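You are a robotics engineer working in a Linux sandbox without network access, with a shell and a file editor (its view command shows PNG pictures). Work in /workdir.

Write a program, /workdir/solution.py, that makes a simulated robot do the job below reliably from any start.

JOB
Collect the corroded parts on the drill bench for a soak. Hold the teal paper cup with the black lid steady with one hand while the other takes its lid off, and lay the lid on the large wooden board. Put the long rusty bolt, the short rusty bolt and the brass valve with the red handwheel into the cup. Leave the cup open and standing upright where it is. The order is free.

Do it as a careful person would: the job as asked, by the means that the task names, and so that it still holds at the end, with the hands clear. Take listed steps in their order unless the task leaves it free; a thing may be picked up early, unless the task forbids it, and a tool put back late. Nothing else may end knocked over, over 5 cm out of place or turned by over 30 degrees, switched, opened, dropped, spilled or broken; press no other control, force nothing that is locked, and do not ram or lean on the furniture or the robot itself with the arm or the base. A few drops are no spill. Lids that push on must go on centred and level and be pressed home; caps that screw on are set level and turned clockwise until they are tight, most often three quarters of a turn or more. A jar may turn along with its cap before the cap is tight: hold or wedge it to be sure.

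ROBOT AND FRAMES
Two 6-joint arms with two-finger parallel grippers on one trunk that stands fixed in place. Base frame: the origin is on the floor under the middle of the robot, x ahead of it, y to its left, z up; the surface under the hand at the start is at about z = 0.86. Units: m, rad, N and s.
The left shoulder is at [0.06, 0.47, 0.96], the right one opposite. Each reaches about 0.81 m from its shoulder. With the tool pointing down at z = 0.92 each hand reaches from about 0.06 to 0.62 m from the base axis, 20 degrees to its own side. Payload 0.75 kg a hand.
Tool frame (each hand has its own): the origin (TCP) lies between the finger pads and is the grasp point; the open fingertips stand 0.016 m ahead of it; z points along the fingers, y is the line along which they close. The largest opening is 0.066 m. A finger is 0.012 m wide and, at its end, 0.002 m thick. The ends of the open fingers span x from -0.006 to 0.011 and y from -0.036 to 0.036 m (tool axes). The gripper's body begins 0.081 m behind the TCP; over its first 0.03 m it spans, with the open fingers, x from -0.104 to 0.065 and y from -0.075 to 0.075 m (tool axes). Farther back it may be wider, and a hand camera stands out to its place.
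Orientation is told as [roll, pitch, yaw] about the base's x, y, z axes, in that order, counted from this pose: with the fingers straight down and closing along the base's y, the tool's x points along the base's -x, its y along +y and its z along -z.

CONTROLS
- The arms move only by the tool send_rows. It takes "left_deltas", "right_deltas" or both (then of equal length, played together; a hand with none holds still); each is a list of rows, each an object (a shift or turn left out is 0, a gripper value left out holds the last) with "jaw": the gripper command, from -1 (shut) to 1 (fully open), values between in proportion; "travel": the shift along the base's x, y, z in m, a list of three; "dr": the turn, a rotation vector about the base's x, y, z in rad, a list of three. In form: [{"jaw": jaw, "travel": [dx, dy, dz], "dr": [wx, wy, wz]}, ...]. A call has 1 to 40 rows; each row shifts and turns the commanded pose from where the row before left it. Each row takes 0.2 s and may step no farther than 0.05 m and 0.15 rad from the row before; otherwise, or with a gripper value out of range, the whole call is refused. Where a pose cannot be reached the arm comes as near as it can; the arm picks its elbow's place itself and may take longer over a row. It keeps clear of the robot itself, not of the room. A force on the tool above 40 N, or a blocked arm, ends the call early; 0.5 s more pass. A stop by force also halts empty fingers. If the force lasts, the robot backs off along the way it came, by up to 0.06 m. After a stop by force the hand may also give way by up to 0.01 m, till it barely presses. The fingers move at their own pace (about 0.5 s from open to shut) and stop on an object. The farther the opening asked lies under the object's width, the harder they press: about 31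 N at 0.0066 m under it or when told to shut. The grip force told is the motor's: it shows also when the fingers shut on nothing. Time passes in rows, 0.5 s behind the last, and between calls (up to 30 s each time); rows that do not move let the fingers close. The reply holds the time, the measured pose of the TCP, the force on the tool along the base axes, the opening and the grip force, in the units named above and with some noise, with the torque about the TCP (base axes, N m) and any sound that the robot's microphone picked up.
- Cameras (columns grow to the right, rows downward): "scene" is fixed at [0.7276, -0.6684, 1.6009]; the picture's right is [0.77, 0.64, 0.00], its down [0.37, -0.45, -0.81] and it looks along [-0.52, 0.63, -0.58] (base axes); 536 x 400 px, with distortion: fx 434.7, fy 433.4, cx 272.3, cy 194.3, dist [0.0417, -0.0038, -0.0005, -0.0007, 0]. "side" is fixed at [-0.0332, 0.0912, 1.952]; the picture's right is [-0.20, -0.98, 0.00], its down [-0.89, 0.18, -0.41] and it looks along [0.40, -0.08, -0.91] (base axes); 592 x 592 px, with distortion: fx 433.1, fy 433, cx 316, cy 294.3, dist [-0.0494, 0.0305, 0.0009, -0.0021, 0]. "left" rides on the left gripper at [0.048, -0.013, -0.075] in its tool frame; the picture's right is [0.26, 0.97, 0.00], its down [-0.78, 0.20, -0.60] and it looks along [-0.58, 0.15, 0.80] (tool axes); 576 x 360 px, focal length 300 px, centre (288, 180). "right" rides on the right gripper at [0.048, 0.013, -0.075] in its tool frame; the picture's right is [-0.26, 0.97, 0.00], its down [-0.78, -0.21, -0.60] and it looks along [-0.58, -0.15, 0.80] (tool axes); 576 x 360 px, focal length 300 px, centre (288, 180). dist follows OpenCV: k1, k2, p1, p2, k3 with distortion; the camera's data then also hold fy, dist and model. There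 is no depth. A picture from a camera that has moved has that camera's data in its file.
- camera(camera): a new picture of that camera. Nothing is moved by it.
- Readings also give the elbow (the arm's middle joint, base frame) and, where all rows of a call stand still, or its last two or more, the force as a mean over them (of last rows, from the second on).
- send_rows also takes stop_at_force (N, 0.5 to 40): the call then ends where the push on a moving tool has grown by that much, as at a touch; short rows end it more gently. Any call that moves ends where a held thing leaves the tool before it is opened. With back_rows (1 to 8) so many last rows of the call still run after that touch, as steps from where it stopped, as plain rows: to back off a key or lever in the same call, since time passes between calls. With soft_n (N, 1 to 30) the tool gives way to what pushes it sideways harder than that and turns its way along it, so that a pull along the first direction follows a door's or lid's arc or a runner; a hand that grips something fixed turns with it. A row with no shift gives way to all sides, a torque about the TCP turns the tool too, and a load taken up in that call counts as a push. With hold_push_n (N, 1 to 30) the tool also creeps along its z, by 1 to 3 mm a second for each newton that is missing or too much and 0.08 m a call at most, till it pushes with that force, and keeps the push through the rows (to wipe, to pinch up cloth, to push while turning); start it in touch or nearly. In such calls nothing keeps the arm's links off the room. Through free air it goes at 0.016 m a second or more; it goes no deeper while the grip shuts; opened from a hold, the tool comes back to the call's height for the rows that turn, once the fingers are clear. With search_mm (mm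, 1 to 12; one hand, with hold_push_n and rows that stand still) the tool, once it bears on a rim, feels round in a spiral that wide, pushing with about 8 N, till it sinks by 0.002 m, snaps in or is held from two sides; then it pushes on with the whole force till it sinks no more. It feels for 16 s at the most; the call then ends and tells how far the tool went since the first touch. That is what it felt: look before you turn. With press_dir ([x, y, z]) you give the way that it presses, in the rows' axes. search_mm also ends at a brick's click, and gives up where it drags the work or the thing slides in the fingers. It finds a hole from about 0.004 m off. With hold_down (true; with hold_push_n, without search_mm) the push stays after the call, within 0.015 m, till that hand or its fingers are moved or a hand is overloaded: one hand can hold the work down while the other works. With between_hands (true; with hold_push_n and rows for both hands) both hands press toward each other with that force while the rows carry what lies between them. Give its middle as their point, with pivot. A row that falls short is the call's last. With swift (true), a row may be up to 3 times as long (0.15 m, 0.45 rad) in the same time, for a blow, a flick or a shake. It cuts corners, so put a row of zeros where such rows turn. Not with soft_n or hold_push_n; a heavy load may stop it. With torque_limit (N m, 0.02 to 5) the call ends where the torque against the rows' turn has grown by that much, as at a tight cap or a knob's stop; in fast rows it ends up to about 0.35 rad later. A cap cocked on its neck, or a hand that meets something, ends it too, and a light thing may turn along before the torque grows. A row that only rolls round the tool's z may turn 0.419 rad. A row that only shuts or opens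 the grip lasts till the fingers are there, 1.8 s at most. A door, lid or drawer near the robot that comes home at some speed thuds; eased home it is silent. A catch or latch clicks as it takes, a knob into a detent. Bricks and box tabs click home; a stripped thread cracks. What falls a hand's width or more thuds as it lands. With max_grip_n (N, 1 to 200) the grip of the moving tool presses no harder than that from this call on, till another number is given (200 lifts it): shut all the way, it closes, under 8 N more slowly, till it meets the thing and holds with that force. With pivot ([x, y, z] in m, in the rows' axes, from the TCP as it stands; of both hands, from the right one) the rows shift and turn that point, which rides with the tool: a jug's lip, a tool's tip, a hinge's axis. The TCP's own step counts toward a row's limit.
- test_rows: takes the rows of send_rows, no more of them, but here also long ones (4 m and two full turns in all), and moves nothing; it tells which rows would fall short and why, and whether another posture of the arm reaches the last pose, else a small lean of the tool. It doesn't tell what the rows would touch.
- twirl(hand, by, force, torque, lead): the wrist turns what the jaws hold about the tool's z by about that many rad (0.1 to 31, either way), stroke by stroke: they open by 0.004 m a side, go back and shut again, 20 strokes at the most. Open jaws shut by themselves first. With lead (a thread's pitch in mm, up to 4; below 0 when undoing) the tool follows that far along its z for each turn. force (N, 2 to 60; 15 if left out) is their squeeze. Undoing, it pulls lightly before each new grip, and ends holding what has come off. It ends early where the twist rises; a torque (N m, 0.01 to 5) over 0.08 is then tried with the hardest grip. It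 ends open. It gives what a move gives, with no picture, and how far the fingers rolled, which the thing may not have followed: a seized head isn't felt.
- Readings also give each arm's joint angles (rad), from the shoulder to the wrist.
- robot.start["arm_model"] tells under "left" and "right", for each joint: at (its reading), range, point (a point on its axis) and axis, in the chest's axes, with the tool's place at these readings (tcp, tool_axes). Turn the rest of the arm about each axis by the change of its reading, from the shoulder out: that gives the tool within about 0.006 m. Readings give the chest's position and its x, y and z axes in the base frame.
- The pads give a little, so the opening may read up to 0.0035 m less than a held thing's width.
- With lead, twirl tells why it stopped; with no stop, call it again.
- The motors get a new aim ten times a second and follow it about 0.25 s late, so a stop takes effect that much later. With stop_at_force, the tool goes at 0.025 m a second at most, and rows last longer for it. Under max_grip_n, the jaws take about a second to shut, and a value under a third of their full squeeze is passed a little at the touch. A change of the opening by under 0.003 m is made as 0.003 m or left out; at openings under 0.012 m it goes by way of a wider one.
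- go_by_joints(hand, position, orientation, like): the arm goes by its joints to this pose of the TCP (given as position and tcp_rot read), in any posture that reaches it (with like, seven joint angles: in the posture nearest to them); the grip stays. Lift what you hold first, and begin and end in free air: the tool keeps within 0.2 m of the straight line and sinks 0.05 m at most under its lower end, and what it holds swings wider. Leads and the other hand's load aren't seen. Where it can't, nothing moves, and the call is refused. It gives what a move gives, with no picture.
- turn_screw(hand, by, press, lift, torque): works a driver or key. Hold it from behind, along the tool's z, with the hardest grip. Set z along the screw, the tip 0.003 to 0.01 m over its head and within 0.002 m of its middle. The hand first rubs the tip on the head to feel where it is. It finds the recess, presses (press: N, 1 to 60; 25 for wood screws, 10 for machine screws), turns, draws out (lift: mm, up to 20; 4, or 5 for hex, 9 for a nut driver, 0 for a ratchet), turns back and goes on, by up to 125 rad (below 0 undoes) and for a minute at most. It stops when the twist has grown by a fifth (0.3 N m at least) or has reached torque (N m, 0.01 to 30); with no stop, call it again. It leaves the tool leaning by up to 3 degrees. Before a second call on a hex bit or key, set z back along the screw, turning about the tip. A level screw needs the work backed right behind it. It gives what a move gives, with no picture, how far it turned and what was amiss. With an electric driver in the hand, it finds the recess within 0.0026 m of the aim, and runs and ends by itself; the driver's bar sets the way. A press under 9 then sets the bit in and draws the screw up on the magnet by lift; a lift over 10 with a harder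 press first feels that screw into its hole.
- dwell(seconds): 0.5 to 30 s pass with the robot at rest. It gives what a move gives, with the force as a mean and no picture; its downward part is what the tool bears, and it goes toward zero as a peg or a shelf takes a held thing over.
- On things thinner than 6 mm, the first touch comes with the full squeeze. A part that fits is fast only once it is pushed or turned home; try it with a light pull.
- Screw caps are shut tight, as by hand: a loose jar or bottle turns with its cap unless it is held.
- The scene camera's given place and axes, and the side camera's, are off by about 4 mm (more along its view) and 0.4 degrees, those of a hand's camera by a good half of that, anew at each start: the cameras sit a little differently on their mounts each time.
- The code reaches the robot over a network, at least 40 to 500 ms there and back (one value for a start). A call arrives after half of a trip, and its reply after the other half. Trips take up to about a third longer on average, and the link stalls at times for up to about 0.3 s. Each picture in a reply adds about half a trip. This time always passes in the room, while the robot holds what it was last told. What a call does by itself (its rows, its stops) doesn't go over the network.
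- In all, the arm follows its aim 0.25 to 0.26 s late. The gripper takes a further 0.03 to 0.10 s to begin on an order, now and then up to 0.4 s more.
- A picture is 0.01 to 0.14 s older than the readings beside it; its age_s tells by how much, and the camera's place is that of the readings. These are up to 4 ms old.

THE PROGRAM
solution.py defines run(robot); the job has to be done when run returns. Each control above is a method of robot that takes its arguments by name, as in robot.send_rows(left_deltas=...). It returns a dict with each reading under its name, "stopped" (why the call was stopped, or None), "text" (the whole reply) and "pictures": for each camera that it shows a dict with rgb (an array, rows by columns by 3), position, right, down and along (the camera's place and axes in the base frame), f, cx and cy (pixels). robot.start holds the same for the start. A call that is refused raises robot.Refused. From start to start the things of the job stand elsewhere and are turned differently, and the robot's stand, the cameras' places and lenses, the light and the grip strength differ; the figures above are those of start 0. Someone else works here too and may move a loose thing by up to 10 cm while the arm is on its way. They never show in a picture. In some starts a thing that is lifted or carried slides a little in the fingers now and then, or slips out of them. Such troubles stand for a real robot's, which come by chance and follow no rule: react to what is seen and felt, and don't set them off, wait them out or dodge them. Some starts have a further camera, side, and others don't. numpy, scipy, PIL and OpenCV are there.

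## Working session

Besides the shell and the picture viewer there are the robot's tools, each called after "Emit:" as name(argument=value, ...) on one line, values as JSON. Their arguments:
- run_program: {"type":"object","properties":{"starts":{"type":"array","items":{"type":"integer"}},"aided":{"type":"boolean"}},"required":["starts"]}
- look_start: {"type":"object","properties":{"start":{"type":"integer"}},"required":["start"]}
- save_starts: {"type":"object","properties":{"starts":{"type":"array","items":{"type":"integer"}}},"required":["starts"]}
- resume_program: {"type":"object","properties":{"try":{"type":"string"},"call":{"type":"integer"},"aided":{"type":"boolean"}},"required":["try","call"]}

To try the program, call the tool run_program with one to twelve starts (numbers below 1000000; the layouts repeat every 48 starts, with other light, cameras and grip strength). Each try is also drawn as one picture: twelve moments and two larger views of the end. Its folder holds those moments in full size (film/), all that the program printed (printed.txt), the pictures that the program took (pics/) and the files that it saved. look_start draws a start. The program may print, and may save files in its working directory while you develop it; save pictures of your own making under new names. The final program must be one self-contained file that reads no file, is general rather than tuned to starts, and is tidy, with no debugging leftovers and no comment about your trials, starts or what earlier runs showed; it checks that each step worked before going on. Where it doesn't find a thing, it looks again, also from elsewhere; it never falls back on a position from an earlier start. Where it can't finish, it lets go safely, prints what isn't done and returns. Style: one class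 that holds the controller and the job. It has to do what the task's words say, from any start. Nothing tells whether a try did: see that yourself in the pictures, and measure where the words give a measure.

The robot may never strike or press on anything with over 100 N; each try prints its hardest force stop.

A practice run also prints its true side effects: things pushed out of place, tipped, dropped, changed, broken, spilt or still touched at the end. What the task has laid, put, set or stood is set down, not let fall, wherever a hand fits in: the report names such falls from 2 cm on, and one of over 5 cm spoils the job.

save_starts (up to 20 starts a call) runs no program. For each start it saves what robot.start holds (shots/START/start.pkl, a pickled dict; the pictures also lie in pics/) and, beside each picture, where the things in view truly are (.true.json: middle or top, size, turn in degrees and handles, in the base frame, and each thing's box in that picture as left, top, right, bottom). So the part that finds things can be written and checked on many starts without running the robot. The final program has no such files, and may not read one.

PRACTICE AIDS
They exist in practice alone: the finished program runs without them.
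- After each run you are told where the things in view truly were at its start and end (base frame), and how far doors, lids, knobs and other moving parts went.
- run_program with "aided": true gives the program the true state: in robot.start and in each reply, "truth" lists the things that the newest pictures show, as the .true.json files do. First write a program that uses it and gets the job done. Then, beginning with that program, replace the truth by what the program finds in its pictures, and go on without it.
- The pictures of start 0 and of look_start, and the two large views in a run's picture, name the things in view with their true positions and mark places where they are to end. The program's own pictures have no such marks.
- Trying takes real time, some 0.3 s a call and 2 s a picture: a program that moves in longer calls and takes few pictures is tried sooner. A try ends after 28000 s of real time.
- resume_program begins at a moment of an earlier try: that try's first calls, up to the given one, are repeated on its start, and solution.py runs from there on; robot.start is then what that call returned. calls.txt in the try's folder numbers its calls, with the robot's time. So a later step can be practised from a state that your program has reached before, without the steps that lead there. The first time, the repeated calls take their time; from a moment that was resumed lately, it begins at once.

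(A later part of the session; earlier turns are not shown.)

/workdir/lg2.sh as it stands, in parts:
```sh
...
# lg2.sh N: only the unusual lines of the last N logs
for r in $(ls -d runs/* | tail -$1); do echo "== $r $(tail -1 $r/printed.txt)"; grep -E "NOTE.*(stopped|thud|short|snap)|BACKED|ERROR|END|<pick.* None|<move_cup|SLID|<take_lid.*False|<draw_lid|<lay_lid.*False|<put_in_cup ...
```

```bash
cd /workdir && for s in 226 227 229 230 231 232 233 234 235 236 1040; do echo "== $s"; sed -n '/<pick(right,valve/,/<collect(valve) True/p' runs/074_start$s/log.txt | grep -E "EASED|SLID|hover|letgo|opened|NOTE|<put_in|<pick|INCUP" | sed -E 's/  +/ /g; s/cup\[[^ ]* //; s/ from [0-9]+//; s/F \[[^]]*\] //; s/q \[[^]]*\] //; s/\{end=[0-9.]+ roll=0.00 /{/' | cut -c1-130; done | head -150
```

```text
== 226
153 205 <pick(right,valve) {tilt=0.25 lean=0.00} valve[358,-241,974]y-57t0
156 209 NOTE send_rows stopped in row 3 (right hand): the held thing left []
157 210 EASED r [351,-218,970] op 0.0 19.4 valve[303,-160,895]y118t90
165 223 <put_in_cup({tilt=0.25 lean=0.00},0.2) False valve[303,-160,895]y118t90
180 242 <pick(right,valve) None valve[303,-160,895]y118t90
210 280 <pick(right,valve) None valve[303,-160,895]y118t90
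220 293 <pick(right,valve) None valve[303,-160,895]y118t90
233 312 NOTE send_rows stopped in row 10 (right hand): the held thing lef []
233 312 <pick(right,valve) None valve[365,-144,881]y-180t60
241 324 <pick(right,long bolt) None long bolt[387,-60,868]y29t3
257 346 <pick(right,long bolt) {tilt=0.00 lean=0.00} long bolt[397,-81,958]y29t2
265 356 hover long bolt 7 dip -4.0 F 10.0
269 360 letgo r [365,195,1048] op 0.0109 28.2 long bolt[364,200,1046]y46t87
270 362 NOTE send_rows ['heard: thud']
270 362 opened r [365,194,1049] op 0.0339 0.0 long bolt[353,178,919]y-118t114
271 364 <put_in_cup({tilt=0.00 lean=0.00},0.2) True long bolt[353,178,919]y-118t114
278 376 INCUP 278 0 l[-6,-8,919]y-118t114
296 400 <pick(right,short bolt) {tilt=0.25 lean=0.00} short bolt[311,-174,953]y156t3
303 408 hover short bolt 4 dip 11.0 F 10.0
306 412 letgo r [365,155,1037] op 0.0108 28.2 short bolt[360,163,1026]y91t86
307 413 NOTE send_rows ['heard: thud']
307 413 opened r [365,155,1038] op 0.0337 0.0 short bolt[367,194,903]y108t55
308 416 <put_in_cup({tilt=0.25 lean=0.00},0.2) True short bolt[367,194,903]y108t55
318 428 INCUP 314 0 l[-7,-7,919]y-120t113 s[8,8,903]y108t55
337 452 <pick(right,valve) {tilt=0.25 lean=0.00} valve[371,-158,965]y-171t62
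346 467 SLID valve 20 dip 21.0 F 13.0
351 473 hover valve 1 dip 20.0 F 14.0
356 480 letgo r [369,166,1039] op 0.0314 28.6 valve[355,171,1004]y171t92
357 481 opened r [368,165,1050] op 0.0524 0.1 valve[364,184,909]y-30t85
358 484 <put_in_cup({tilt=0.25 lean=0.00},0.2) True valve[364,184,909]y-30t85
365 498 INCUP 365 151 v[-3,1,909]y-30t85 l[10,17,920]y-89t99 s[4,-16,905]y2t90
== 227
143 197 <pick(right,valve) {tilt=0.25 lean=0.00} valve[395,-218,975]y36t1
145 200 EASED r [374,-227,972] op 0.0271 32.5 valve[373,-226,926]y-142t110
154 210 SLID valve 101 dip 57.0 F 11.0
154 210 <put_in_cup({tilt=0.25 lean=0.00},0.2) False valve[406,170,1094]y84t144
159 216 hover valve 1 dip 57.0 F 19.0
163 222 letgo r [370,-212,939] op 0.0271 32.0 valve[368,-211,893]y-139t112
164 224 opened r [368,-212,932] op 0.066 0.1 valve[408,-233,881]y-177t60
183 250 <pick(right,valve) {tilt=0.25 lean=0.00} valve[410,-224,967]y-178t61
192 260 SLID valve 16 dip 17.0 F 12.0
197 265 hover valve 0 dip 17.0 F 29.0
199 270 letgo r [372,115,1038] op 0.0313 32.7 valve[386,110,1006]y-34t91
200 272 opened r [373,114,1040] op 0.0524 0.1 valve[392,117,929]y141t85
201 274 <put_in_cup({tilt=0.25 lean=0.00},0.2) True valve[392,116,929]y141t85
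207 282 INCUP 207 -14 v[-4,-1,927]y137t85
== 229
201 323 <pick(right,valve) {tilt=0.50 lean=0.00} valve[389,-25,967]y50t1
205 328 NOTE send_rows stopped in row 4 (right hand): the held thing left []
206 330 EASED r [369,-53,965] op 0.0 20.7 valve[376,-17,877]y-97t84
211 337 <put_in_cup({tilt=0.50 lean=0.00},0.2) False valve[376,-17,877]y-97t84
235 370 <pick(right,valve) {tilt=0.25 lean=0.00} valve[386,-59,963]y-95t88
243 380 SLID valve 15 dip 20.0 F 13.0
249 386 hover valve 1 dip 20.0 F 24.0
253 393 letgo r [361,107,1040] op 0.0275 28.1 valve[349,119,1009]y128t91
254 395 opened r [361,106,1050] op 0.0524 0.0 valve[348,123,940]y11t85
255 398 <put_in_cup({tilt=0.25 lean=0.00},0.2) True valve[349,124,933]y23t85
261 405 INCUP 261 -176 v[-3,-1,926]y22t85
== 230
146 240 <pick(right,valve) {tilt=0.25 lean=0.00} valve[521,-212,976]y29t2
148 243 EASED r [504,-222,969] op 0.0274 32.1 valve[512,-223,934]y-153t107
157 255 SLID valve 77 dip 74.0 F 24.0
163 268 NOTE send_rows stopped in row 2 (right hand): the force on the to []
164 268 SLID valve 11 dip 67.0 F 30.0
169 276 hover valve 2 dip 65.0 F 12.0
170 280 letgo r [291,61,1047] op 0.0273 31.8 valve[302,82,1019]y56t87
171 282 opened r [290,61,1051] op 0.0522 0.1 valve[298,81,929]y13t84
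172 284 <put_in_cup({tilt=0.25 lean=0.00},0.2) True valve[297,81,923]y20t84
178 292 INCUP 178 66 v[-3,1,917]y28t84
== 231
172 272 <pick(right,valve) {tilt=0.25 lean=0.00} valve[440,-204,975]y82t0
174 276 EASED r [442,-227,973] op 0.0274 22.5 valve[431,-233,927]y-96t118
182 288 SLID valve 101 dip 58.0 F 20.0
182 288 <put_in_cup({tilt=0.25 lean=0.00},0.2) False valve[377,208,1100]y86t142
187 299 SLID valve 18 dip 64.0 F 19.0
190 302 SLID valve 6 dip 58.0 F 19.0
193 305 hover valve 5 dip 54.0 F 18.0
197 314 letgo r [428,-185,931] op 0.0274 23.0 valve[420,-182,892]y-143t117
198 315 opened r [426,-188,916] op 0.0659 0.1 valve[433,-188,889]y-168t110
220 349 <pick(right,valve) {tilt=0.25 lean=0.00} valve[446,-194,959]y-179t90
229 360 SLID valve 17 dip 23.0 F 23.0
234 367 hover valve 1 dip 24.0 F 32.0
236 372 letgo r [351,148,1038] op 0.0274 22.0 valve[364,150,1010]y-33t91
237 374 opened r [349,149,1041] op 0.0524 0.1 valve[366,152,929]y172t85
238 377 <put_in_cup({tilt=0.25 lean=0.00},0.2) True valve[366,152,928]y171t85
242 383 INCUP 242 -11 v[-3,-2,927]y177t85
== 232
154 261 <pick(right,valve) {tilt=0.25 lean=0.00} valve[355,-294,974]y-142t2
158 268 NOTE send_rows stopped in row 4 (right hand): the held thing left []
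159 270 EASED r [339,-307,973] op 0.0 18.4 valve[345,-352,877]y-34t84
167 281 <put_in_cup({tilt=0.25 lean=0.00},0.2) False valve[345,-352,877]y-34t84
189 316 <pick(right,valve) {tilt=0.25 lean=0.00} valve[343,-322,959]y-34t89
197 328 SLID valve 19 dip 20.0 F 11.0
202 334 hover valve 0 dip 20.0 F 11.0
204 340 letgo r [405,64,1039] op 0.0273 24.0 valve[421,64,1006]y-141t91
205 342 opened r [403,65,1040] op 0.0523 0.0 valve[420,65,929]y-17t85
206 344 <put_in_cup({tilt=0.25 lean=0.00},0.2) True valve[420,65,928]y-29t84
212 355 INCUP 212 -18 v[-3,0,926]y-27t84
== 233
158 217 <pick(right,valve) {tilt=0.25 lean=0.00} valve[405,-335,974]y-96t0
161 221 EASED r [399,-360,972] op 0.0274 27.6 valve[410,-362,920]y83t115
170 234 SLID valve 108 dip 54.0 F 17.0
170 234 <put_in_cup({tilt=0.25 lean=0.00},0.2) False valve[392,227,1101]y-105t141
176 242 SLID valve 99 dip -45.0 F 15.0
180 248 SLID valve 59 dip -3.0 F 11.0
184 257 SLID valve 57 dip -53.0 F 12.0
188 263 SLID valve 60 dip -8.0 F 13.0
191 266 hover valve 4 dip -5.0 F 13.0
193 271 letgo r [365,-381,896] op 0.0274 27.2 valve[396,-338,895]y-131t135
194 272 opened r [363,-380,894] op 0.0661 0.0 valve[422,-355,877]y178t84
216 305 <pick(right,valve) {tilt=0.25 lean=0.00} valve[407,-332,960]y174t89
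226 316 SLID valve 16 dip 23.0 F 7.0
233 325 hover valve 1 dip 21.0 F 15.0
237 332 letgo r [364,163,1040] op 0.0274 28.1 valve[381,166,1010]y59t91
238 333 opened r [362,164,1051] op 0.0524 0.0 valve[378,169,926]y177t85
239 335 <put_in_cup({tilt=0.25 lean=0.00},0.2) True valve[378,169,926]y178t85
244 342 INCUP 244 -23 v[-4,-2,925]y180t85
== 234
142 215 <pick(right,valve) {tilt=0.25 lean=0.00} valve[283,-262,976]y-85t1
144 218 EASED r [273,-243,972] op 0.0273 22.8 valve[273,-236,929]y95t128
154 230 SLID valve 92 dip 58.0 F 25.0
154 230 <put_in_cup({tilt=0.25 lean=0.00},0.2) False valve[356,179,1102]y87t127
160 237 hover valve 4 dip 61.0 F 14.0
164 244 letgo r [345,-306,930] op 0.0276 24.4 valve[354,-311,894]y-148t128
165 246 opened r [345,-306,924] op 0.0661 0.0 valve[344,-304,890]y-128t113
185 275 <pick(right,valve) {tilt=0.25 lean=0.00} valve[346,-281,956]y-108t89
195 286 SLID valve 21 dip 27.0 F 12.0
200 292 hover valve 0 dip 27.0 F 11.0
203 298 letgo r [368,116,1041] op 0.0273 24.4 valve[360,127,1009]y-21t90
204 300 opened r [369,116,1047] op 0.0525 0.0 valve[361,130,923]y-6t85
205 303 <put_in_cup({tilt=0.25 lean=0.00},0.2) True valve[361,130,922]y-4t85
209 307 INCUP 209 173 v[-3,0,922]y-5t85
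== 235
152 229 <pick(right,valve) {tilt=0.25 lean=0.00} valve[436,-367,976]y44t0
157 237 NOTE send_rows stopped in row 4 (right hand): the held thing left []
158 238 EASED r [427,-386,974] op 0.0 18.8 valve[459,-393,881]y-152t60
166 249 <put_in_cup({tilt=0.25 lean=0.00},0.2) False valve[459,-393,881]y-152t60
186 280 <pick(right,valve) {tilt=0.25 lean=0.00} valve[450,-376,958]y-164t89
196 291 SLID valve 20 dip 29.0 F 11.0
201 298 hover valve 1 dip 29.0 F 8.0
204 304 letgo r [380,94,1040] op 0.0273 24.2 valve[385,98,1007]y45t91
205 306 opened r [379,94,1050] op 0.0525 0.1 valve[386,99,924]y156t85
206 308 <put_in_cup({tilt=0.25 lean=0.00},0.2) True valve[386,99,924]y156t84
210 312 INCUP 210 -27 v[-4,0,923]y155t85
== 236
178 258 <pick(right,valve) {tilt=0.25 lean=0.00} valve[394,-246,975]y-137t0
180 261 NOTE send_rows stopped in row 4 (right hand): the held thing left []
181 263 EASED r [370,-263,975] op 0.0 25.1 valve[401,-304,881]y-5t60
187 273 <put_in_cup({tilt=0.25 lean=0.00},0.2) False valve[401,-304,881]y-5t60
```

```bash
cd /workdir && ls && wc -l src/* && cp final_v1.py solution_backup_v1.py && cat src/e_job.py
```

```text
__pycache__
bundle.pkl
cands.pkl
crop.py
devrun.py
dots.pkl
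dv.py
e1.py
e2.py
e3.py
e4.py
e5.py
e6.py
ed.py
exp.py
final_v1.py
fing.py
fing2.py
fitcone.py
hovers.pkl
incup.pkl
k0.txt
k1.txt
kin.py
lg.sh
lg2.sh
lib.py
lidviews.pkl
lv.py
main.py
mont.py
off.py
old_e_job_push.py
p1.py
p2.py
p3.py
p4.py
p5.py
p6.py
p7.py
p8.py
p9.py
pics
runs
shots
solution.py
src
start0
stub.py
summ.py
t1.py
t10.py
t11.py
t12.py
t13.py
t14.py
t15.py
t16.py
t17.py
t18.py
t19.py
t2.py
t20.py
t21.py
t22.py
t23.py
t24.py
t25.py
t26.py
t27.py
t28.py
t29.py
t3.py
t30.py
t31.py
t32.py
t33.py
t34.py
t35.py
t36.py
t37.py
t38.py
t4.py
t41.py
t42.py
t43.py
t5.py
t50.py
t51.py
t52.py
t53.py
t54.py
t55.py
t56.py
t57.py
t6.py
t60.py
t61.py
t62.py
t63.py
t64.py
t65.py
t7.py
t70.py
t71.py
t72.py
t73.py
t74.py
t75.py
t8.py
t80.py
t81.py
t82.py
t83.py
t84.py
t85.py
t9.py
top.py
view
vis.py
vl.py
vv.py
  315 src/a_geometry.py
  240 src/b_vision.py
  247 src/c_things.py
  506 src/d_controller.py
  576 src/e_job.py
    4 src/z_run.py
 1888 total

    # --------------------------------------------------------------------------------- the cup

    def cup_grip(self, heading, back=0.0, up=0.0, place=None):
        """The left hand's pose about the cup's foot, the only place narrow enough for the fingers."""
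        foot = np.r_[self.cup[:2] if place is None else place, CUP_GRIP_HEIGHT + up]
        return foot - level(heading) * (CUP_LEAD + back), tool_axes(heading, 0.47)

    def see_cup(self, hand):
        """Sights the cup from where the hand is, else from elsewhere; tells whether it stood as thought."""
        before, view = self.cup, self.look(hand)
        if self.sight_cup(view):
            return norm(self.cup[:2] - before[:2]) < 0.015
        rough, share = fit_cup_outline(view, before, [0.03, 0.03, 0.003, 0.01, 0.01])
        if share > 0.6 and norm(rough[:2] - before[:2]) < 0.005:
            return True
        self.find_cup([self.look(camera) for camera in self.cameras])
        self.calibrate(hand, 1)
        return False

    def look_into_cup(self):
        return self.look_at(on_cup(self.cup, 0, CUP_RIM / 2, 0), 0.24, plumb=True)

    def cup_is_open(self):
        view = self.look_into_cup()
        return view is not None and np.mean((view.cold & (view.light < -0.25))[through_mouth(view, self.cup)[0]]) < 0.25

    def cup_stays(self, hand):
        """Looks by the fixed cameras whether the cup has been moved, and if so sights it with a free hand."""
        views = [self.look(camera) for camera in self.cameras]
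        fits = [fit_cup_outline(view, self.cup, [0.04, 0.04, 0.002, 0.005, 0.005]) for view in views]
        moved = [norm(cup[:2] - self.cup[:2]) > 0.025 for cup, share in fits if share > 0.5]
        if not (moved and all(moved)):
            return True
        self.find_cup(views)
        self.calibrate(hand, 1)
        self.rest(hand)
        return False

    def hold_cup(self):
        """Grips the cup so that the fingers close along the line on which the right hand will push."""
        for _ in range(0 if self.cup_held else 6):
            self.open("left")
            outward = heading_of(self.cup[:3] - SHOULDER["left"])
            best = self.cup_heading or heading_of(self.cup[:3] - SHOULDER["right"]) - np.pi / 2
            stations = (0.09, 0.05), (0.06, 0.004), (0, 0)
            options = [SimpleNamespace(heading=heading, cost=0.3 * abs(heading - outward) + abs(heading - best),
                                       poses=[self.cup_grip(heading, *station) for station in stations])
                       for heading in outward + np.arange(-0.9, 1.3, 0.1)]
            grip = self.begin("left", self.plan("left", options, self.world("left", ("cup", "bench")), 0.004))
            if grip is None:
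                self.rest("right")
                continue
            for back, up, within in ((0.06, 0.004, 0.003), (0.03, 0, 0.0012), (-0.002, 0, 0.002)):
                if not self.see_cup("left"):
                    break
                self.glide("left", *self.cup_grip(grip.heading, back, up), step=0.005, within=within)
            else:
                self.cup_held = True
                if self.grip_cup():
                    break
        return self.cup_held

    def grip_cup(self):
        """Shuts the left hand on the cup, which centres it between the fingers, and holds it down."""
        if self.close("left", CUP_GRIP) < 0.045 or not self.holds("left"):
            self.release_cup()
            return False
        self.seat_cup()
        place, axes = self.pose("left")
        self.state[CUP_STATE] = [*(place + CUP_LEAD * level(heading_of(axes[:, 2])))[:2], CUP_FOOT, 0, 0]
        self.doubt_cup(0.003, 0.02)
        return True

    def level_left(self, height):
        """Brings the left hand straight up or down to a height."""
        self.glide("left", np.r_[self.pose("left")[0][:2], height], step=0.003, within=0.0018)

    def seat_cup(self):
        """Lowers the left hand till the cup bears lightly on the bench."""
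        self.level_left(np.clip(self.pose("left")[0][2] - 0.0025, CUP_GRIP_HEIGHT - 0.005, CUP_GRIP_HEIGHT))

    def regrip_cup(self):
        """Lets the cup settle on its foot and takes it again."""
        self.seat_cup()
        self.open("left")
        self.level_left(CUP_GRIP_HEIGHT - 0.001)
        return self.grip_cup()

    def release_cup(self):
        """Lets go of the cup and backs away low, where it is narrowest, till it is seen to stay behind."""
        if not self.cup_held:
            return
        self.open("left")
        self.cup_held, self.cup_heading = False, heading_of(self.pose("left")[1][:, 2])
        back = -level(self.cup_heading)
        for low in (0.004, 0.007, 0.01):
            if self.pose("left")[0][2] > CUP_GRIP_HEIGHT - low:
                self.level_left(CUP_GRIP_HEIGHT - low)
            self.shift("left", 0.02 * back, 0.005)
            self.doubt_cup(0.01, 0.03)
            self.sight_cup(self.look("left"), [self.cup + np.r_[by * back, 0, 0] for by in (0, 0.007, 0.014, 0.02)])
            if (self.pose("left")[0] - self.cup[:3]) @ back > CUP_LEAD + 0.01:
                break
        self.shift("left", 0.04 * back + 0.004 * UP, 0.005)
        self.shift("left", 0.02 * back + 0.05 * UP)

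    def move_cup(self, places):
        """Slides the held cup to the best of these places, or lifts it over what lies in the way."""
        heading, options = heading_of(self.pose("left")[1][:, 2]), []
        for place, lift, by in product(places, (0.002, 0.07), np.arange(-0.9, 0.91, 0.3)):
            crowded = sum(max(0.14 - norm(part.place - place), 0) for part in self.parts.values())
            poses = [self.cup_grip(heading, 0, lift), self.cup_grip(heading + by, 0, lift, place),
                     self.cup_grip(heading + by, 0, 0, place), self.cup_grip(heading + by, 0.05, 0.004, place)]
            cost = 5 * norm(place - self.cup[:2]) + 10 * (lift + crowded) + 2 * abs(self.cup_turn + by)
            options.append(SimpleNamespace(by=by, poses=poses, cost=cost))
        world = self.world("left", ("bench",))
        world.load, world.cup = in_tool(cup_balls(self.cup), *self.pose("left")), self.cup - [0, 0, 1, 0, 0]
        plans = self.plan("left", options, world, 0.0, from_here=True)
        if not plans:
            return False
        self.cup_turn += plans[0].by
        arrived = all(self.glide("left", *pose, step=0.005, within=0.002) for pose in plans[0].poses[:3])
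        return self.regrip_cup() and arrived

    def work_places(self):
        """Other places for the cup that both hands reach."""
        grid = MAP[::5, ::5, :2][self.wood[::5, ::5] < -0.06]
        reach, way = norm(grid - SHOULDER["right"][:2]), norm(grid - self.cup[:2])
        return grid[(reach > 0.64) & (reach < 0.715) & (grid[:, 0] > self.edge + 0.06) & (way > 0.02) & (way < 0.35)]

    def bring_cup_in_reach(self):
        """Moves the cup toward the right hand if that can't work over it where it stands."""
        if norm(self.cup[:2] - SHOULDER["right"][:2]) < 0.725 and self.lid_plans():
            return True
        return self.move_cup(self.work_places()) and self.calibrate("right", 2)

    # --------------------------------------------------------------------------------- the lid

    def by_lid(self, way, radius, up, aside=0.0):
        """The open right hand's pose with its lower fingertip at a radius and a height from the rim's middle."""
        axes = cup_axes(self.cup) @ tool_axes(way.heading, LID_DIP, way.roll)
        tip = on_cup(self.cup, way.heading + np.pi, CUP_RIM + up, radius) + aside * axes[:, 0]
        return tip - TIP * axes[:, 2] + WIDE / 2 * axes[:, 1] * np.sign(axes[2, 1]), axes

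    def lid_plans(self):
        """Ways to come at the lid's near edge, square to the line along which the left hand holds."""
        outward = heading_of(self.cup[:3] - SHOULDER["right"])
        holding = self.pose("left")[1][:, 2]
        options = [SimpleNamespace(heading=heading, roll=roll)
                   for heading in outward + np.arange(-0.6, 0.61, 0.1) for roll in (np.pi / 2, -np.pi / 2)]
        for way in options:
            way.cost = 0.5 * abs(way.heading - outward) + abs(level(way.heading) @ holding)
            way.poses = [self.by_lid(way, 0.1, -0.009, 0.025), self.by_lid(way, 0.042, -0.007),
                         self.by_lid(way, 0.025, -0.004), self.by_lid(way, 0.05, 0.035)]
        return self.plan("right", options, self.world("right", ("cup", "lid"), WIDE))

    def face_lid(self, plans):
        """Brings the open right hand before the lid's edge; returns its way, or None."""
        self.open("right")
        way = self.begin("right", plans)
        return way if way and self.see_cup("right") else None

    def prise_lid(self, plans, press):
        """Raises the lid's edge on the lower fingertip, by closing the grip, and slides that finger under it."""
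        way = self.face_lid(plans)
        if way is None:
            return False
        self.glide("right", *self.by_lid(way, 0.057, -0.009), step=0.01, within=0.0015)
        self.glide("right", *self.by_lid(way, 0.0437 - press, -0.006), step=0.004, within=0.0012)
        for opening in np.arange(0.058, 0.02, -0.004):
            self.open("right", opening)
            if self.lid_loose:
                self.open("right", max(opening - 0.008, 0.024))
                break
        for by, up in ((0.005, 0.002), (0.007, 0.001), (0.016, 0.002)):
            if self.lid_loose:
                self.shift("right", by * level(way.heading) + up * UP, 0.002)
        if not self.lid_loose:
            self.glide("right", *self.by_lid(way, 0.09, -0.009), step=0.01)
        return self.lid_loose

    def draw_lid(self, end, heading):
        """Presses lightly on the middle of the loose lid and draws it to a place at its height."""
        stroke = np.linspace(self.lid, end, 7) + 0.015 * UP
        tips = [self.lid + 0.04 * UP, self.lid + 0.021 * UP, *stroke, end + 0.075 * UP]
        options = []
        for by, dip, roll in product((0, -0.3, 0.3), (0.4, 0.7), (np.pi / 2, -np.pi / 2)):
            axes = tool_axes(heading + by, dip, roll)
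            poses = [(tip - TIP * axes[:, 2], axes) for tip in tips]
            options.append(SimpleNamespace(cost=abs(by) + 2 * dip, poses=poses))
        self.close("right", 10)
        plan = self.begin("right", self.plan("right", options, self.world("right", ("cup", "lid", "bench")), 0.004))
        for i, pose in enumerate(plan.poses if plan else ()):
            self.glide("right", *pose, step=0.004, within=0.002 if i < 2 else None)
        self.open("right")

    def reach_under_lid(self, plans):
        """Brings a lid that lies loose on the rim to jut over its near side, and gets the lower finger under it."""
        rim = on_cup(self.cup, 0, CUP_RIM, 0)
        end, self.lid = rim - LID_JUT * level(plans[0].heading), None
        for _ in range(4):
            view = self.lid_loose and self.look_at(rim, 0.26)
            lid = find_lid(view, rim) if view else None
            if lid is None or norm(lid - rim) > 0.05:
                continue
            self.lid = lid
            if norm(lid - end) < 0.008:
                way = self.face_lid(plans)
                return way and all(self.glide("right", *self.by_lid(way, radius, -0.009), step=0.006, within=0.002)
                                   for radius in (0.085, 0.05))
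            self.draw_lid(end, plans[0].heading)
        return False

    def take_lid(self, press):
        """Gets the lower finger under the lid's edge and lifts the lid off in the grip."""
        plans = self.lid_plans()
        if not (plans and (self.reach_under_lid(plans) if self.lid_loose else self.prise_lid(plans, press))):
            return False
        self.close("right", 10)
        self.shift("right", 0.04 * UP - 0.01 * level(plans[0].heading), 0.005)
        if not self.holds_lid():
            self.shift("right", 0.03 * UP)
            self.open("right")
            self.lid = on_cup(self.cup, 0, CUP_RIM, 0)
            return False
        self.load["right"] = lid_balls(LID_LEAD * UP, np.eye(3)[:, [0, 2, 1]])
        self.lid, self.cup_height = None, CUP_RIM
        return True

    def holds_lid(self):
        return self.holds("right") and 0.011 < self.opening("right") < 0.022

    def lay_plans(self, room, height):
        """Ways to lay the lid at a height, well inside a region of the map, and to draw the finger from under it."""
        options, upper = [], np.sign(self.pose("right")[1][2, 1])
        spots = sorted(MAP[::3, ::3][room[::3, ::3] > LID_RADIUS], key=lambda spot: norm(spot - SHOULDER["right"]))
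        for spot, by, dip in product(spots[:12] + spots[12::1 + len(spots) // 40],
                                     (0, 0.17, -0.17, 0.35, -0.35, 0.6, -0.6, 0.9, -0.9), (0.45, 0.55, 0.7)):
            spot = np.r_[spot[:2], height]
            heading = heading_of(spot - SHOULDER["right"]) + by
            both = [tool_axes(heading, dip, roll) for roll in (np.pi / 2, -np.pi / 2)]
            axes = max(both, key=lambda axes: upper * axes[2, 1])
            edge = spot + (LID_RADIUS + 0.005) * level(heading) + 0.003 * UP
            place = edge - (LID_LEAD + LID_RADIUS) * axes[:, 2] + 0.008 * upper * axes[:, 1]
            back = place - 0.07 * level(heading)
            options.append(SimpleNamespace(
                spot=spot, cost=0.3 * abs(by) + 3 * dip + norm(spot - SHOULDER["right"]) - 40 * map_value(room, spot),
                poses=[(place + 0.06 * UP, axes), (place, axes), (back, axes), (back + 0.06 * UP, axes)]))
        return self.plan("right", options, self.world("right", ("bench", "load"), WIDE), 0.004)

    def lay_lid(self, height):
        """Sets the lid's far edge down and lowers its near edge on the opening finger."""
        plan = self.begin("right", self.lay_plans(self.board if height == BOARD_TOP else self.bare_bench(), height))
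        if plan is None or not (self.board_stays() and self.holds_lid()):
< truncated lines 386-431 >
...     return self.load["right"] is None

    def bare_bench(self):
        """How far each cell of the map lies inside the free part of the bench."""
        things = [self.cup[:2]] + [part.place for part in self.parts.values()]
        return np.min([-self.wood, 0.2 - np.abs(MAP[..., 0] - self.edge - 0.22), 0.3 - np.abs(MAP[..., 1] + 0.15)]
                      + [norm(MAP[..., :2] - place) - 0.06 for place in things], axis=0)

    # ------------------------------------------------------------------------------- the parts

    def part_grip(self, part, grip, back=0.0):
        """The pose that grips a part near one end, the fingers tilted toward its other end."""
        shape, end = PARTS[part.name], level(part.heading + grip.end)
        axes = turn(grip.lean * end) @ tool_axes(part.heading + grip.end + np.pi, np.pi / 2 - grip.tilt, grip.roll)
        point = part_pose(part)[0] + shape.grip * end
        fingers = np.vstack([finger_points(grip.wide, side) for side in (1, -1)]) @ axes.T
        depth = min((point[2] - part.support - grip.spare + fingers[:, 2].min()) / -axes[2, 2], -shape.lead)
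        inward = unit(([self.edge + 0.2, 0.2 * SIDE[grip.hand], 0] - point) * [1, 1, 0])
        return point + (depth - back) * axes[:, 2] + 0.4 * max(back - 0.03, 0) * inward, axes

    def hold_of(self, part, grip):
        """A gripped part's origin and axes in the tool frame."""
        (place, axes), (origin, own_axes) = self.part_grip(part, grip), part_pose(part)
        return (origin - place) @ axes, axes.T @ own_axes

    def pick_plans(self, hand, part):
        """The best grips of a part that also suit for the cup; a bolt goes head first, lest it hang on a finger."""
        options, is_bolt = [], part.name != "valve"
        missed = [old for old in self.missed if old.name == part.name]
        # The fingertips stay a little higher after a miss, and where one could catch on the bench's edge.
        spare = 0.001 * min(len(missed) + (part.place[0] < self.edge + 0.05), 2)
        tilts, leans = (0, 0.25, 0.5, 0.75), (0, -0.17, 0.17, -0.35, 0.35)
        for end, roll, tilt, lean in product((0, np.pi), (0, np.pi), tilts, leans):
            if is_bolt or tilt > 0:
                grip = SimpleNamespace(hand=hand, name=part.name, end=end, roll=roll, tilt=tilt, lean=lean,
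                                       spare=spare, wide=PARTS[part.name].wide - 0.03 * abs(lean))
                tried = sum((hand, end) == (old.hand, old.end) and abs(tilt - old.tilt) < 0.2 for old in missed)
                grip.cost = 0.8 * (is_bolt and end == 0) + abs(tilt - 0.3) + 4 * abs(lean) + 0.1 * roll + 0.5 * tried
                grip.poses = [self.part_grip(part, grip, back) for back in (0.09, 0.03, 0)]
                grip.hold = self.hold_of(part, grip)
                options.append(grip)
        plans = self.plan(hand, options, self.world(hand, ("bench", part.name), PARTS[part.name].wide), 0.004, 12)
        return list(islice((plan for plan in plans if self.drop_plans(plan, 1)), 4))

    def drop_plans(self, grip, keep=4, leeway=0.2):
        """Ways to lower a held part, free end first and upright within the leeway, as far as the fingers get.

        The valve goes down the middle to the bottom, and the bolts into the gaps on either side of its stem.
        """
        load, down = placed_balls(grip.name, *grip.hold), -np.cos(grip.end) * grip.hold[1][:, 0]
        mouth, spot = on_cup(self.cup, 0, CUP_RIM, 0), about_z(self.wheel) @ PARTS[grip.name].spot
        outward, opening = heading_of(mouth - SHOULDER[grip.hand]), PARTS[grip.name].wide
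        fingers = np.vstack([np.linspace(points[:-4], points[4:], 6).reshape(-1, 3)
                             for points in (finger_points(opening, 1), finger_points(opening, -1))])
        options = []
        for by, slant in product(np.arange(-1.2, 1.21, 0.2), np.arange(-leeway, leeway + 0.01, 0.1)):
            axes = tool_axes(outward + by, np.arcsin(down[2]) + slant, np.pi * (down[0] < 0))
            balls = load[:, :3] @ axes.T
            middle, radius = least_circle(balls, load[:, 3])
            aside = spot * min((0.033 - radius) / (norm(spot) + 1e-9), 1) - middle
            ends = fingers @ axes.T + aside
            low = (0.008 - ends[norm(ends[:, :2]) > 0.035, 2]).max()
            place = mouth + aside + low * UP
            above = place + (0.02 - low - (balls[:, 2] - load[:, 3]).min()) * UP
            away = place + 0.003 * UP - 0.04 * axes[:, 2]
            if radius < 0.039:
                options.append(SimpleNamespace(cost=0.5 * abs(by) + 6 * abs(slant) + 100 * max(radius - 0.033, 0),
                                               poses=[(above, axes), (place, axes), (away, axes)]))
        return self.plan(grip.hand, options, self.world(grip.hand, ("cup", "load"), opening), 0.004, keep)

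    def pick(self, hand, name):
        """Takes a part from the bench; returns its grip, or None if it has moved or isn't held."""
        planned = self.parts[name]
        self.grip = grip = self.begin(hand, self.pick_plans(hand, planned))
        if grip is None:
            return None
        self.open(hand, grip.wide)
        for back, step in ((0.03, 0.01), (0, 0.004)):
            self.notice(self.look(hand))
            part = self.parts.get(name)
            stays = part and norm(part.place - planned.place) < 0.012 and np.cos(part.heading - planned.heading) > 0.97
            if not (stays and self.glide(hand, *self.part_grip(part, grip, back), step=step, within=0.0015)):
                self.missed += [grip] * bool(stays)
                self.glide(hand, *grip.poses[0])
                return None
        narrowest, widest = PARTS[name].held
        self.relax(hand)
        gripped = narrowest < self.close(hand) < widest
        if not (gripped and self.holds(hand)):
            self.missed.append(grip)
            self.open(hand, grip.wide)
        grip.poses = [self.part_grip(part, grip, back) for back in (0.09, 0.03, 0)]
        for pose in grip.poses[1::-1]:
            self.glide(hand, *pose, step=0.008)
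        del self.parts[name]
        if not (gripped and self.holds(hand)):
            return None
        grip.hold = self.hold_of(part, grip)
        self.load[hand] = placed_balls(name, *grip.hold)
        return grip

    def hold_stays(self, grip):
        """Looks how the held part sits in the fingers; tells whether that is much as it was thought."""
        before, (place, axes) = self.load[grip.hand], self.pose(grip.hand)
        grip.hold = fit_hold(self.look(grip.hand), grip.name, grip.hold, place, axes)
        self.load[grip.hand] = placed_balls(grip.name, *grip.hold)
        moved = (self.load[grip.hand] - before)[:, :3] @ axes.T
        return norm(moved * [1, 1, 0.3]).max() < (0.004 if grip.name == "valve" else 0.008)

    def put_in_cup(self, grip, leeway):
        """Lowers the held part into the cup and lets go of it there; tells whether it did."""
        hand = grip.hand
        for _ in range(5):
            plan = self.begin(hand, self.drop_plans(grip, leeway=leeway))
            if plan is None:
                break
            above, inside, away = plan.poses
            self.glide(hand, *above, step=0.01, within=0.002)
            if not self.holds(hand):
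                break
            if not (self.hold_stays(grip) and (self.cup_held or self.cup_stays(OTHER[hand]))):
                continue
            self.glide(hand, *inside, step=0.006, within=0.004)
            if self.is_at(hand, inside[0], 0.01) and self.holds(hand):
                self.open(hand, PARTS[grip.name].wide)
                if grip.name == "valve":
                    self.wheel = heading_of(inside[1] @ grip.hold[1][:, 2])
                self.glide(hand, *away, step=0.006)
                return True
            self.glide(hand, *above, step=0.01)
        return False

    def set_down_plans(self, grip):
        """Ways to set a held part down on the bare bench, near where it was taken and as flat as it gets."""
        fingers = np.vstack([finger_points(WIDE, side) for side in (1, -1)])
        balls = np.vstack([placed_balls(grip.name, *grip.hold), np.c_[fingers, np.full(len(fingers), 0.002)]])
        spots, options = MAP[::8, ::8][self.bare_bench()[::8, ::8] > 0.04], []
        ways = norm(spots - grip.poses[-1][0])
        for i, by, dip, roll in product(np.argsort(ways)[:36:4], (0, 0.5, -0.5), (0.6, 0.8, 1.05, 1.3), (0, np.pi)):
            axes = tool_axes(heading_of(spots[i] - SHOULDER[grip.hand]) + by, dip, roll)
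            middle, lowest = axes @ grip.hold[0], (balls[:, :3] @ axes[2] - balls[:, 3]).min()
            place = spots[i] - np.r_[middle[:2], lowest]
            options.append(SimpleNamespace(cost=100 * (middle[2] - lowest) + 3 * ways[i] + 0.3 * abs(by), poses=[
                (place + 0.07 * UP, axes), (place, axes), (place + 0.03 * UP - 0.05 * axes[:, 2], axes)]))
        return self.plan(grip.hand, options, self.world(grip.hand, ("bench",), WIDE), 0.004)

    def free_from_part(self):
        """Sets a part down that is still held, as one that has swung too far; tells whether the hand is free."""
        grip = self.grip
        if grip is None:
            return True
        hand = grip.hand
        for _ in range(6):
            if not self.holds(hand):
                self.grip = self.load[hand] = None
                self.open(hand)
                break
            plan = self.begin(hand, self.set_down_plans(grip))
            if plan is None:
                self.rest(hand)
            elif self.hold_stays(grip):
                _, down, away = plan.poses
                self.glide(hand, *down, step=0.006, within=0.003)
                if self.is_at(hand, down[0], 0.02):
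                    self.open(hand)
                self.glide(hand, *away, step=0.01)
        return self.grip is None

    def lies_in_cup(self, name):
        """Looks down into the cup, by either hand if need be, for a part beside those that are in it already."""
        bolts = sum(other != "valve" and (other == name or other not in self.wanted) for other in PARTS)
        for _ in range(4):
            view = self.look_into_cup()
            valves_seen, bolts_seen = count_in_cup(view, self.cup) if view else (0, 0)
            if valves_seen if name == "valve" else bolts_seen >= bolts:
                return True
            self.release_cup()
            self.rest("right")
        return False

    def hand_for(self, part):
        """The hand to take a part: the right while the left steadies the cup, else either.

        If neither can, the cup is moved out of the way and the part has to be looked at again.
        """
        if self.pick_plans("right", part):
            return "right"
        self.release_cup()
        for hand in ("right", "left"):
            self.rest(OTHER[hand])
            if self.pick_plans(hand, part):
                self.calibrate(hand, 1)
                return hand
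        if norm(part.place - self.cup[:2]) < 0.13 and self.hold_cup():
            self.move_cup(self.work_places())
        part.near = False
        return None

    def collect(self, name):
        """Finds a part and puts it into the cup; tells whether it is seen there."""
        place = None
        for leeway in (0.2, 0.2, 0.4, 0.6, 0.8, 1.0):
            if not (name in self.parts and self.parts[name].near or self.survey([name], place)):
                return self.lies_in_cup(name)
            place, hand = self.parts[name].place, self.hand_for(self.parts[name])
            put = hand and self.pick(hand, name) and self.put_in_cup(self.grip, leeway)
            if not self.free_from_part():
                break
            if put and self.lies_in_cup(name):
                return True
        return False

    def fill_cup(self):
        """Collects the parts in turn; each that fails gets another turn after the others."""
        self.regrip_cup()
        self.calibrate("right", 1)
        for name in 2 * list(PARTS):
            if name in self.wanted and self.free_from_part() and self.attempt(self.collect, name):
                self.wanted.remove(name)

    # --------------------------------------------------------------------------------- the job

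    def prepare(self):
        """Finds the cup and the drill, calibrates both arms and surveys the bench."""
        views = [self.look(camera, self.reading["pictures"][camera]) for camera in self.cameras + list(SIDE)]
        for swing in (0, 0.5, 0.9, None):
            self.find_drill()
            if self.find_cup(views):
                break
            if swing is None:
                return False
            for hand in SIDE:
                self.swing(hand, REST - [swing * SIDE[hand], 0, 0, 0, 0, 0])
            views = [self.look(camera) for camera in self.cameras + list(SIDE)]
        for hand in SIDE:
            self.find_drill()
            if not self.calibrate(hand, 4):
                return False
            self.calibrate_camera(hand)
            self.rest("left")
        self.find_drill()
        for view in views[:len(self.cameras)]:
            self.notice(view)
        self.survey(self.wanted)
        return self.find_board()

    def leave_cup(self):
        """Stands the cup back if it had to be moved and clears the hands; tells whether it stands as it stood."""
        self.rest("right")
        for _ in range(0 if self.cup_home is None else 2):
            if norm(self.cup[:2] - self.cup_home) > 0.015 and self.hold_cup():
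                self.move_cup([self.cup_home])
            self.release_cup()
        seen = self.cup_home is not None and (self.sight_cup(self.look("left")) or self.calibrate("left", 1))
        self.rest("left")
        return seen and norm(self.cup[3:]) < 0.1 and norm(self.cup[:2] - self.cup_home) < 0.03

    def attempt(self, step, *arguments):
        """Runs a step; an error ends that step alone, so that the hands still let go safely."""
        try:
            return step(*arguments)
        except Exception as error:
            print(f"{step.__name__} was cut short: {error!r}")
            return False

    def work(self):
        is_open = self.attempt(self.prepare) and self.attempt(self.open_cup)
        lid_laid = is_open and self.attempt(self.lid_on_board)
        if is_open:
            self.attempt(self.fill_cup)
        hands_free = self.attempt(self.free_from_part) and self.attempt(self.free_from_lid)
        steps = {"opening the cup": is_open, "laying the lid on the board": lid_laid,
                 **{f"putting the {name} into the cup": name not in self.wanted for name in PARTS},
                 "leaving the cup upright in its place": self.attempt(self.leave_cup), "freeing the hands": hands_free}
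        undone = [step for step, done in steps.items() if not done]
        print("Not done, or not seen to be: " + "; ".join(undone) if undone else "The job is done.")
```

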